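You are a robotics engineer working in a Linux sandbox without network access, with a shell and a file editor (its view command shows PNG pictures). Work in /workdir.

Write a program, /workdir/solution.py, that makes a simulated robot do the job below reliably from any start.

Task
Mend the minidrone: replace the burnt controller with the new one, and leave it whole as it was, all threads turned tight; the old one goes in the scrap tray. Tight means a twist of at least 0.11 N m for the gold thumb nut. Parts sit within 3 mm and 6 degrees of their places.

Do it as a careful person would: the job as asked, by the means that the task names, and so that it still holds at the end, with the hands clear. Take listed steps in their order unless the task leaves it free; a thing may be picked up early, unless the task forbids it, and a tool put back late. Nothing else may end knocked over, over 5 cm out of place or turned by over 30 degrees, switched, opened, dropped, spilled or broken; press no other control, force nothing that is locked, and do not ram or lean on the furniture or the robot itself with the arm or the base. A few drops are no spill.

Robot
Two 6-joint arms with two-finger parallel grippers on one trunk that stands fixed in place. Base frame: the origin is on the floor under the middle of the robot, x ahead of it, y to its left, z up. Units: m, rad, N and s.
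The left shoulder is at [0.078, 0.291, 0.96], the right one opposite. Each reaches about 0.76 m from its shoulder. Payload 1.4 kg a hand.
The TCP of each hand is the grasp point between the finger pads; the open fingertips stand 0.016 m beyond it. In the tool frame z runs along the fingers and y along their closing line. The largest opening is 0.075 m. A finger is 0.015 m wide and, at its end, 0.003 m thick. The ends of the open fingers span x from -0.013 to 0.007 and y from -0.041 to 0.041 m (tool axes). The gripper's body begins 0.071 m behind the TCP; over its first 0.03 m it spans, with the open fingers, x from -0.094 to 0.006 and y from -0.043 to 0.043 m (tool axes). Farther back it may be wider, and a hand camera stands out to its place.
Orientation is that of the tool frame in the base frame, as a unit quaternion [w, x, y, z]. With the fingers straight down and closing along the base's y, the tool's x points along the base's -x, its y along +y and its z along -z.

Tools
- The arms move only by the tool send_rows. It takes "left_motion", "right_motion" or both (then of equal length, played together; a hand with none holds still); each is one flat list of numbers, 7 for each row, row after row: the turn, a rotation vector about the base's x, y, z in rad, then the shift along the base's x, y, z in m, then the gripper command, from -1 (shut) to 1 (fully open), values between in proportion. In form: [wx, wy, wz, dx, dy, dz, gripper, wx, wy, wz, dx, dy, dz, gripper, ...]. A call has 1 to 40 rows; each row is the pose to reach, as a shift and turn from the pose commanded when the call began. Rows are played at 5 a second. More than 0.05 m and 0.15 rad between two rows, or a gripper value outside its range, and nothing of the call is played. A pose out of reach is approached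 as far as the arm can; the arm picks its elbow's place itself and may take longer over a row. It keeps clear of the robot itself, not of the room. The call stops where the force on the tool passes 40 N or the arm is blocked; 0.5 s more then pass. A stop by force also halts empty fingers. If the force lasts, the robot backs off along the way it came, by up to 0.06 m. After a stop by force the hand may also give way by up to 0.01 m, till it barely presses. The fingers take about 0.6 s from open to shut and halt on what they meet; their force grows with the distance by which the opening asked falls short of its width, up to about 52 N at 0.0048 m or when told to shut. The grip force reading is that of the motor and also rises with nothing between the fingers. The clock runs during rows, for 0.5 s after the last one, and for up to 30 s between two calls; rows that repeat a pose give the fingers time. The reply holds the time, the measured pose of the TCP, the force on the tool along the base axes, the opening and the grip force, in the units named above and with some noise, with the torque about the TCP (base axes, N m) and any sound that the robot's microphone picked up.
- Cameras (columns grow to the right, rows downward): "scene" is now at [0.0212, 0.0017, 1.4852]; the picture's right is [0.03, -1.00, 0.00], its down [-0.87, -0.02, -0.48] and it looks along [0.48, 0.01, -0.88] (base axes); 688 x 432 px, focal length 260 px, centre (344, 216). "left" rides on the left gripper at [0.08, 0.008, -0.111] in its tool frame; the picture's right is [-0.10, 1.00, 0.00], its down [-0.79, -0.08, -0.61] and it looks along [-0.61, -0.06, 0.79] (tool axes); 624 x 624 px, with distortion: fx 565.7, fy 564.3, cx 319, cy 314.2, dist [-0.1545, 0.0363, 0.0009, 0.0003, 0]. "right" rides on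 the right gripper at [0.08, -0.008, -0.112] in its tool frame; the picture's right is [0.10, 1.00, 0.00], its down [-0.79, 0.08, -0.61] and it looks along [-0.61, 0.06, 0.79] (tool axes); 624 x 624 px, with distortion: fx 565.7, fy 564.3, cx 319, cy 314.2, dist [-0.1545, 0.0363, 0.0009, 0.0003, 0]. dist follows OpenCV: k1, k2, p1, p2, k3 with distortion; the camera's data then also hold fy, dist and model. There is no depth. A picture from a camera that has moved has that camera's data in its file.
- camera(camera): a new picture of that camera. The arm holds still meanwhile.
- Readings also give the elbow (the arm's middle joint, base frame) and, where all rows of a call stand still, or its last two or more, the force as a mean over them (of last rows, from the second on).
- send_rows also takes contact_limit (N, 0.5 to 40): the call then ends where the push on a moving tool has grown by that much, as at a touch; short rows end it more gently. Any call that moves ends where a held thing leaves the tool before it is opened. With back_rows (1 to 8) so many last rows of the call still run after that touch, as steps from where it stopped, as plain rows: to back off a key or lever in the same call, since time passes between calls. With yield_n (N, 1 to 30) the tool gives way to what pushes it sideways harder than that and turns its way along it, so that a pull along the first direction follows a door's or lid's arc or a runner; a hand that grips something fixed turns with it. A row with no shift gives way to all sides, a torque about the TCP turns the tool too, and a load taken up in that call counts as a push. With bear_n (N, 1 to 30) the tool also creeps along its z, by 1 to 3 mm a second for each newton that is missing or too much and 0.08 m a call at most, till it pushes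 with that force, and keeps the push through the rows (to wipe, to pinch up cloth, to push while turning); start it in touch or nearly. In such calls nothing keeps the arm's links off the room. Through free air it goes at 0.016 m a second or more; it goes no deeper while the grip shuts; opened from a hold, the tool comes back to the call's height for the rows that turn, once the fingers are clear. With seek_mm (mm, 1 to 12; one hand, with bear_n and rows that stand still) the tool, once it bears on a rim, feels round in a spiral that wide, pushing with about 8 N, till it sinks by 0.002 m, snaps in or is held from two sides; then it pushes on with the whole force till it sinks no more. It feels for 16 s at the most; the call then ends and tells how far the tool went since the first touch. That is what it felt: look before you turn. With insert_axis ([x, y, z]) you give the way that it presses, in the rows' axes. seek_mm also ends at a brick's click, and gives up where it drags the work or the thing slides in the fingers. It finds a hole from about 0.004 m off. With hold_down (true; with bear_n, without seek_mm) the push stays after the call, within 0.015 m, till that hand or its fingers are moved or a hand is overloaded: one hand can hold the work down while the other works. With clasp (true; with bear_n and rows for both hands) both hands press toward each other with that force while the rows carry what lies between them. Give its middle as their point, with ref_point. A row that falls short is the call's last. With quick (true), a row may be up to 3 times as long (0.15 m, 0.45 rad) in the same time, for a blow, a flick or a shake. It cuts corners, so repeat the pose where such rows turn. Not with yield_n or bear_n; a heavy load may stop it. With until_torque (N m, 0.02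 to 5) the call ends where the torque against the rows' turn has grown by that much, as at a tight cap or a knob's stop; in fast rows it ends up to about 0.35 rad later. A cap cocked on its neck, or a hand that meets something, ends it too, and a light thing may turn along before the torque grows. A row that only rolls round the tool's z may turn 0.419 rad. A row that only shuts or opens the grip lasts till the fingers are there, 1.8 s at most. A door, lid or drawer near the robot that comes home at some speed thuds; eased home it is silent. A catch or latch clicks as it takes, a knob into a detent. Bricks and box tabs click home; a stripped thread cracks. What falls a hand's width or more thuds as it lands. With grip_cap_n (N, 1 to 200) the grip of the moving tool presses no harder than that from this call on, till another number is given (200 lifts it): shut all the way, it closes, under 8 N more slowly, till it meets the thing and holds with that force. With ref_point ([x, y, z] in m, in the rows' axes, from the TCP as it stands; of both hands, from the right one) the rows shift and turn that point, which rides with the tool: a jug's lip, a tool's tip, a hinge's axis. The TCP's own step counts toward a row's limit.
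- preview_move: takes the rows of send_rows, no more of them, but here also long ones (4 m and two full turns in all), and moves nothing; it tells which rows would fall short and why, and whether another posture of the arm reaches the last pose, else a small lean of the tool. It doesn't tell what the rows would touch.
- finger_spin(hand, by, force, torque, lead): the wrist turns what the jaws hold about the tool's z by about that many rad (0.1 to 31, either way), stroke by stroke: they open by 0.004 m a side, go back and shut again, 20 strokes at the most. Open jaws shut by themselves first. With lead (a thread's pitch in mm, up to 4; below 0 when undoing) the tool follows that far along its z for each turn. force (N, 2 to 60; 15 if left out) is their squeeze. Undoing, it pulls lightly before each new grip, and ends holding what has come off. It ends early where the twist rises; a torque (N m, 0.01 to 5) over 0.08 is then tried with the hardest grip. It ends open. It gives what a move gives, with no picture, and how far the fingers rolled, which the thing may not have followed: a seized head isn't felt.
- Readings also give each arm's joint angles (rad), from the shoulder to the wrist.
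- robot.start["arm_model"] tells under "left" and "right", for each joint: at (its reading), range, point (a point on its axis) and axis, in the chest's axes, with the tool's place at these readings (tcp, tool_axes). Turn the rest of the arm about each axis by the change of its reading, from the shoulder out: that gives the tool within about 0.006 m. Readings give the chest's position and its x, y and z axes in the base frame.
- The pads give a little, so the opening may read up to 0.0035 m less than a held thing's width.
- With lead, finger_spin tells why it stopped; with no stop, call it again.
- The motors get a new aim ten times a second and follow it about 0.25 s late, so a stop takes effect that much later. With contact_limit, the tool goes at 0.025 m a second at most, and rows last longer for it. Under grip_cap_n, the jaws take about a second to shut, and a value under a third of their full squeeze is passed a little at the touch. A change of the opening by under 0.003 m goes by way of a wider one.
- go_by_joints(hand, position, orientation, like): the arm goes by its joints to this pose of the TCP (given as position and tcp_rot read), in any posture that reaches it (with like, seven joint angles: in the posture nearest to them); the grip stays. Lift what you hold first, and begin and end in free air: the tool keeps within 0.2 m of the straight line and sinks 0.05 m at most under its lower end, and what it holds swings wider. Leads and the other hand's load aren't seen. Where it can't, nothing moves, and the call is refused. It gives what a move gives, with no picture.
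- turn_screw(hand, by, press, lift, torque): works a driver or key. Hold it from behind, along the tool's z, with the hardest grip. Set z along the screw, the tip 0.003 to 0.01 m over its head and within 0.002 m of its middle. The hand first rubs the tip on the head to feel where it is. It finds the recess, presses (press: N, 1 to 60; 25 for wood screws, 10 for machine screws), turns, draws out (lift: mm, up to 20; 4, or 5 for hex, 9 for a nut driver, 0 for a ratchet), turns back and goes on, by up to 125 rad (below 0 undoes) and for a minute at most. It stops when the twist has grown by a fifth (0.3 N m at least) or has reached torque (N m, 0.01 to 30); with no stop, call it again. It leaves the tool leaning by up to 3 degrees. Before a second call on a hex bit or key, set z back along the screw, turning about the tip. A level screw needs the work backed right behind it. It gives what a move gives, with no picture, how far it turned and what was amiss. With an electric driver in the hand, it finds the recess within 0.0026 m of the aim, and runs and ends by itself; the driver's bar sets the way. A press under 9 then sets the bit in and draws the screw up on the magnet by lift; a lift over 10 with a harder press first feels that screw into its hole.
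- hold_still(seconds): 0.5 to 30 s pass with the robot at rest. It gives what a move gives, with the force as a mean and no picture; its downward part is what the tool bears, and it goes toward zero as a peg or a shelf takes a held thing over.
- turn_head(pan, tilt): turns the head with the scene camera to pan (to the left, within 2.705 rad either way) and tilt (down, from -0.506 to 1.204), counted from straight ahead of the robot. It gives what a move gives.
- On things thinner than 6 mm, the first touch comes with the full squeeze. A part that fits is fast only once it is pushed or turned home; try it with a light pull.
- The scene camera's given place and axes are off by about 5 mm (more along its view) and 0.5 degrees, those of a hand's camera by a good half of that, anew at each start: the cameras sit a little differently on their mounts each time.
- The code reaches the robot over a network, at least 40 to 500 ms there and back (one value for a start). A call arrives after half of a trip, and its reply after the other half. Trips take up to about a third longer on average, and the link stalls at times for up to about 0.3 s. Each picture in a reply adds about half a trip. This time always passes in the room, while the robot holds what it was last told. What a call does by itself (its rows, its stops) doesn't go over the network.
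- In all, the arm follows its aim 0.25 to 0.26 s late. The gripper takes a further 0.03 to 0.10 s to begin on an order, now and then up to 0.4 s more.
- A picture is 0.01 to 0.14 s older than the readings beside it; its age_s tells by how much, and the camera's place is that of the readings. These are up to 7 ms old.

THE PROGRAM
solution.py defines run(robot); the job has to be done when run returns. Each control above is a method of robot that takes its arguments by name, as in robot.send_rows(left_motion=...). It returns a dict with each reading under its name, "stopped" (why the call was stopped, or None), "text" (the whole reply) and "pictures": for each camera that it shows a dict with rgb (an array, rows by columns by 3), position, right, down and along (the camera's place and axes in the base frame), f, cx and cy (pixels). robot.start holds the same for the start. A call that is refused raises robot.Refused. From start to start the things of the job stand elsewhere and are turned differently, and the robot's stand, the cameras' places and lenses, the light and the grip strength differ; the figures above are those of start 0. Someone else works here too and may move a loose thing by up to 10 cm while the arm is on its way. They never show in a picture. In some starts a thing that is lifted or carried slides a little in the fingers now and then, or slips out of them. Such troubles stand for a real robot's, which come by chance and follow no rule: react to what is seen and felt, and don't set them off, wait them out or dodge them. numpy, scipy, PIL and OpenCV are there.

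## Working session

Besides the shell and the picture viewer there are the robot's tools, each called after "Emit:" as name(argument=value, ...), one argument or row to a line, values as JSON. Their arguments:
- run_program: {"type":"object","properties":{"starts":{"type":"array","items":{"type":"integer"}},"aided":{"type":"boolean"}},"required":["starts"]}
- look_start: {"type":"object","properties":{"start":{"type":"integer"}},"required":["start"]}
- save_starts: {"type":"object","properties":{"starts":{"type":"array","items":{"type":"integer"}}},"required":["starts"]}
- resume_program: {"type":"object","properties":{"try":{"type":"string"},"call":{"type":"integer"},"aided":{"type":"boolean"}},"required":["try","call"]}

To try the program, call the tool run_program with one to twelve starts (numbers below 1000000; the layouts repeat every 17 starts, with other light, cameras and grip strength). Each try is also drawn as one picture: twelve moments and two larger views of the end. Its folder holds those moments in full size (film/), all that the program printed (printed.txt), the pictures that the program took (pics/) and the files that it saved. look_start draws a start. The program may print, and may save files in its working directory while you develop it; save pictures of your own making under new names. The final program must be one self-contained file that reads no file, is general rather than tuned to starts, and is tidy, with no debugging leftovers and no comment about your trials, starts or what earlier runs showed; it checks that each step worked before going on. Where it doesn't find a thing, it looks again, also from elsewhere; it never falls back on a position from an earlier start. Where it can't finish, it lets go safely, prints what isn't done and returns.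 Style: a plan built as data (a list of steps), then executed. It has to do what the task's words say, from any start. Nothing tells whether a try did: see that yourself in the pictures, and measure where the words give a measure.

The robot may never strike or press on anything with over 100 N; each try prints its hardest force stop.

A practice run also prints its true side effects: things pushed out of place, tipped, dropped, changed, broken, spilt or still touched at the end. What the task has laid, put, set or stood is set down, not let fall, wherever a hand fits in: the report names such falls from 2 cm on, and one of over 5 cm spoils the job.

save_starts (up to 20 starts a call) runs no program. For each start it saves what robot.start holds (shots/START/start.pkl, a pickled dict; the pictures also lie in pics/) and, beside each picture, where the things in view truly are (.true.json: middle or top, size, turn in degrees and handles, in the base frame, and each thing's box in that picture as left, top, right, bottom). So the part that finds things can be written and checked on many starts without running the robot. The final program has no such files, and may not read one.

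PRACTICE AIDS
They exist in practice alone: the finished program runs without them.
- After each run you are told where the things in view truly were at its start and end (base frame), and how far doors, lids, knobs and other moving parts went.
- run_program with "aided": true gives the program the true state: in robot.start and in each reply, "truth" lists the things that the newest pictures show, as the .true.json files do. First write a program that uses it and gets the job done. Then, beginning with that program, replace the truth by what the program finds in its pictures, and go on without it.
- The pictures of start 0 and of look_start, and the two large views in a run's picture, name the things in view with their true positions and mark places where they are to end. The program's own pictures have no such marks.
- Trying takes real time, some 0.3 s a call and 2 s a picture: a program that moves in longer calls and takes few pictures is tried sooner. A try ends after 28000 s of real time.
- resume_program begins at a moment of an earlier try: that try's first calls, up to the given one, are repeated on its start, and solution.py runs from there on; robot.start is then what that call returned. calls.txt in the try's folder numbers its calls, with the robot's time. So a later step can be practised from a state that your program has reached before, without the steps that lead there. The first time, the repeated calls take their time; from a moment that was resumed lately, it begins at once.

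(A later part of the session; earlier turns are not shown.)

```bash
cd /workdir && grep -n -E "open\(|pickle|truth|imwrite|imread|np\.load|np\.save|RESUME|trace|TODO|debug|start [0-9]+|trial" solution.py; echo "--- imports"; grep -n -E "^(import|from) " solution.py; echo "--- head"; sed -n 1,30p solution.py; echo "--- tail"; tail -90 solution.py
```

```text
--- imports
6:from collections import namedtuple
7:from itertools import product
9:import cv2
10:import numpy as np
11:from scipy.ndimage import maximum_filter1d
12:from scipy.spatial import ConvexHull
13:from scipy.spatial.transform import Rotation
--- head
"""Mends the minidrone: takes off its nuts, canopy and flight board, swaps the controller and puts it together again.

The arms are soft and their readings are off, so each move near a part is checked with the hand's camera: outline
models of the parts are fitted to its pictures. PLAN, at the end, lists the steps, and Job carries them out.
"""
from collections import namedtuple
from itertools import product

import cv2
import numpy as np
from scipy.ndimage import maximum_filter1d
from scipy.spatial import ConvexHull
from scipy.spatial.transform import Rotation


# ------------------------------------------------------------------ geometry

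def rot(vector):
    return cv2.Rodrigues(np.asarray(vector, float))[0]


def rotvec(matrix):
    return Rotation.from_matrix(matrix).as_rotvec()


def pose(turn=np.eye(3), place=(0, 0, 0)):
    T = np.eye(4)
    T[:3, :3], T[:3, 3] = turn, place
    return T

--- tail
        arm = self.run_on(nut, .0035)
        arm.move(up(arm.pose, .03), .008)

    def screw_on(self, nut):
        self.run_on(nut, .0003)
        arm, tilt, end, start = nut.stroke
        G = grasp(NUT, 0, tilt)
        for force in NUT_FORCE + np.linspace(0, 15, int(10 / (start - end)) + 3):
            if self.tighten(arm, nut, G, start, end, force):
                self.look(arm, self.jig)
                if nut.share > .3 and self.rise(nut) < .001:
                    return arm.move(up(arm.pose, .03), .008)
                break
        raise Trouble('the %s is not down and tight' % nut.name)

    def withdraw(self):
        for arm in self.arms:
            arm.rest()

    # ---- carrying out the plan

    def lose(self, part):
        """Takes a part to have dropped, somewhere near where it was."""
        part.hand_to(None, STANDING if part.kind is NUT else LOOSE)
        part.local, part.dropped = level(part.local, BENCH), True

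    def recover(self):
        """After a mishap: notes what has been lost, frees the empty hands and lifts them clear."""
        for arm in self.arms:
            part = self.held(arm)
            if part and not self.grips(arm, part):
                self.lose(part)
            if arm.pose[2, 3] < TRAVEL:
                arm.relax(None if self.held(arm) else min(WIDE, max(arm.opening, arm.gap + .012)))
                arm.move(raised(arm.pose), .01)

    def take_step(self, action, *names):
        for part in self.things:
            if part.dropped:
                self.look_for(part)
        getattr(self, action)(*(self.named[name] for name in names))

    def attempt(self, action, *arguments):
        try:
            action(*arguments)
            return True
        except (Trouble, self.robot.Refused) as trouble:
            print('Trouble: %s.' % trouble)
            return False

    def carry_out(self, plan):
        """Takes the steps in turn, each again after a mishap. Gives those that are not done."""
        for index, step in enumerate(plan):
            self.stretch = 0
            for _ in range(8):
                if self.attempt(self.take_step, *step):
                    break
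                self.attempt(self.recover)
            else:
                return plan[index:]
        return []

    def give_up(self):
        for part in filter(None, map(self.held, self.arms)):
            if not self.attempt(self.put_aside, part) and isinstance(part.base, Arm):
                self.attempt(self.put_back, part)
        self.attempt(self.recover)
        self.attempt(self.withdraw)


PLAN = [('survey',), ('find', 'new controller'), ('find', 'scrap tray'),
        ('make_room', 'new controller'), ('make_room', 'canopy'), ('make_room', 'flight board'),
        ('unscrew', 'first nut'), ('set_aside', 'first nut'),
        ('unscrew', 'second nut'), ('set_aside', 'second nut'),
        ('set_aside', 'canopy'),
        ('read_arrow', 'flight board'), ('set_aside', 'flight board'),
        ('scrap', 'burnt controller'),
        ('fit', 'new controller'), ('fit', 'flight board'), ('fit', 'canopy'),
        ('start_on', 'first nut'), ('screw_on', 'second nut'), ('screw_on', 'first nut'),
        ('withdraw',)]


def run(robot):
    job = Job(robot)
    undone = job.carry_out(PLAN)
    if undone:
        job.give_up()
        print('Not done: %s.' % '; '.join(' '.join(step).replace('_', ' ') for step in undone))
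    else:
        print('The minidrone is mended.')
```

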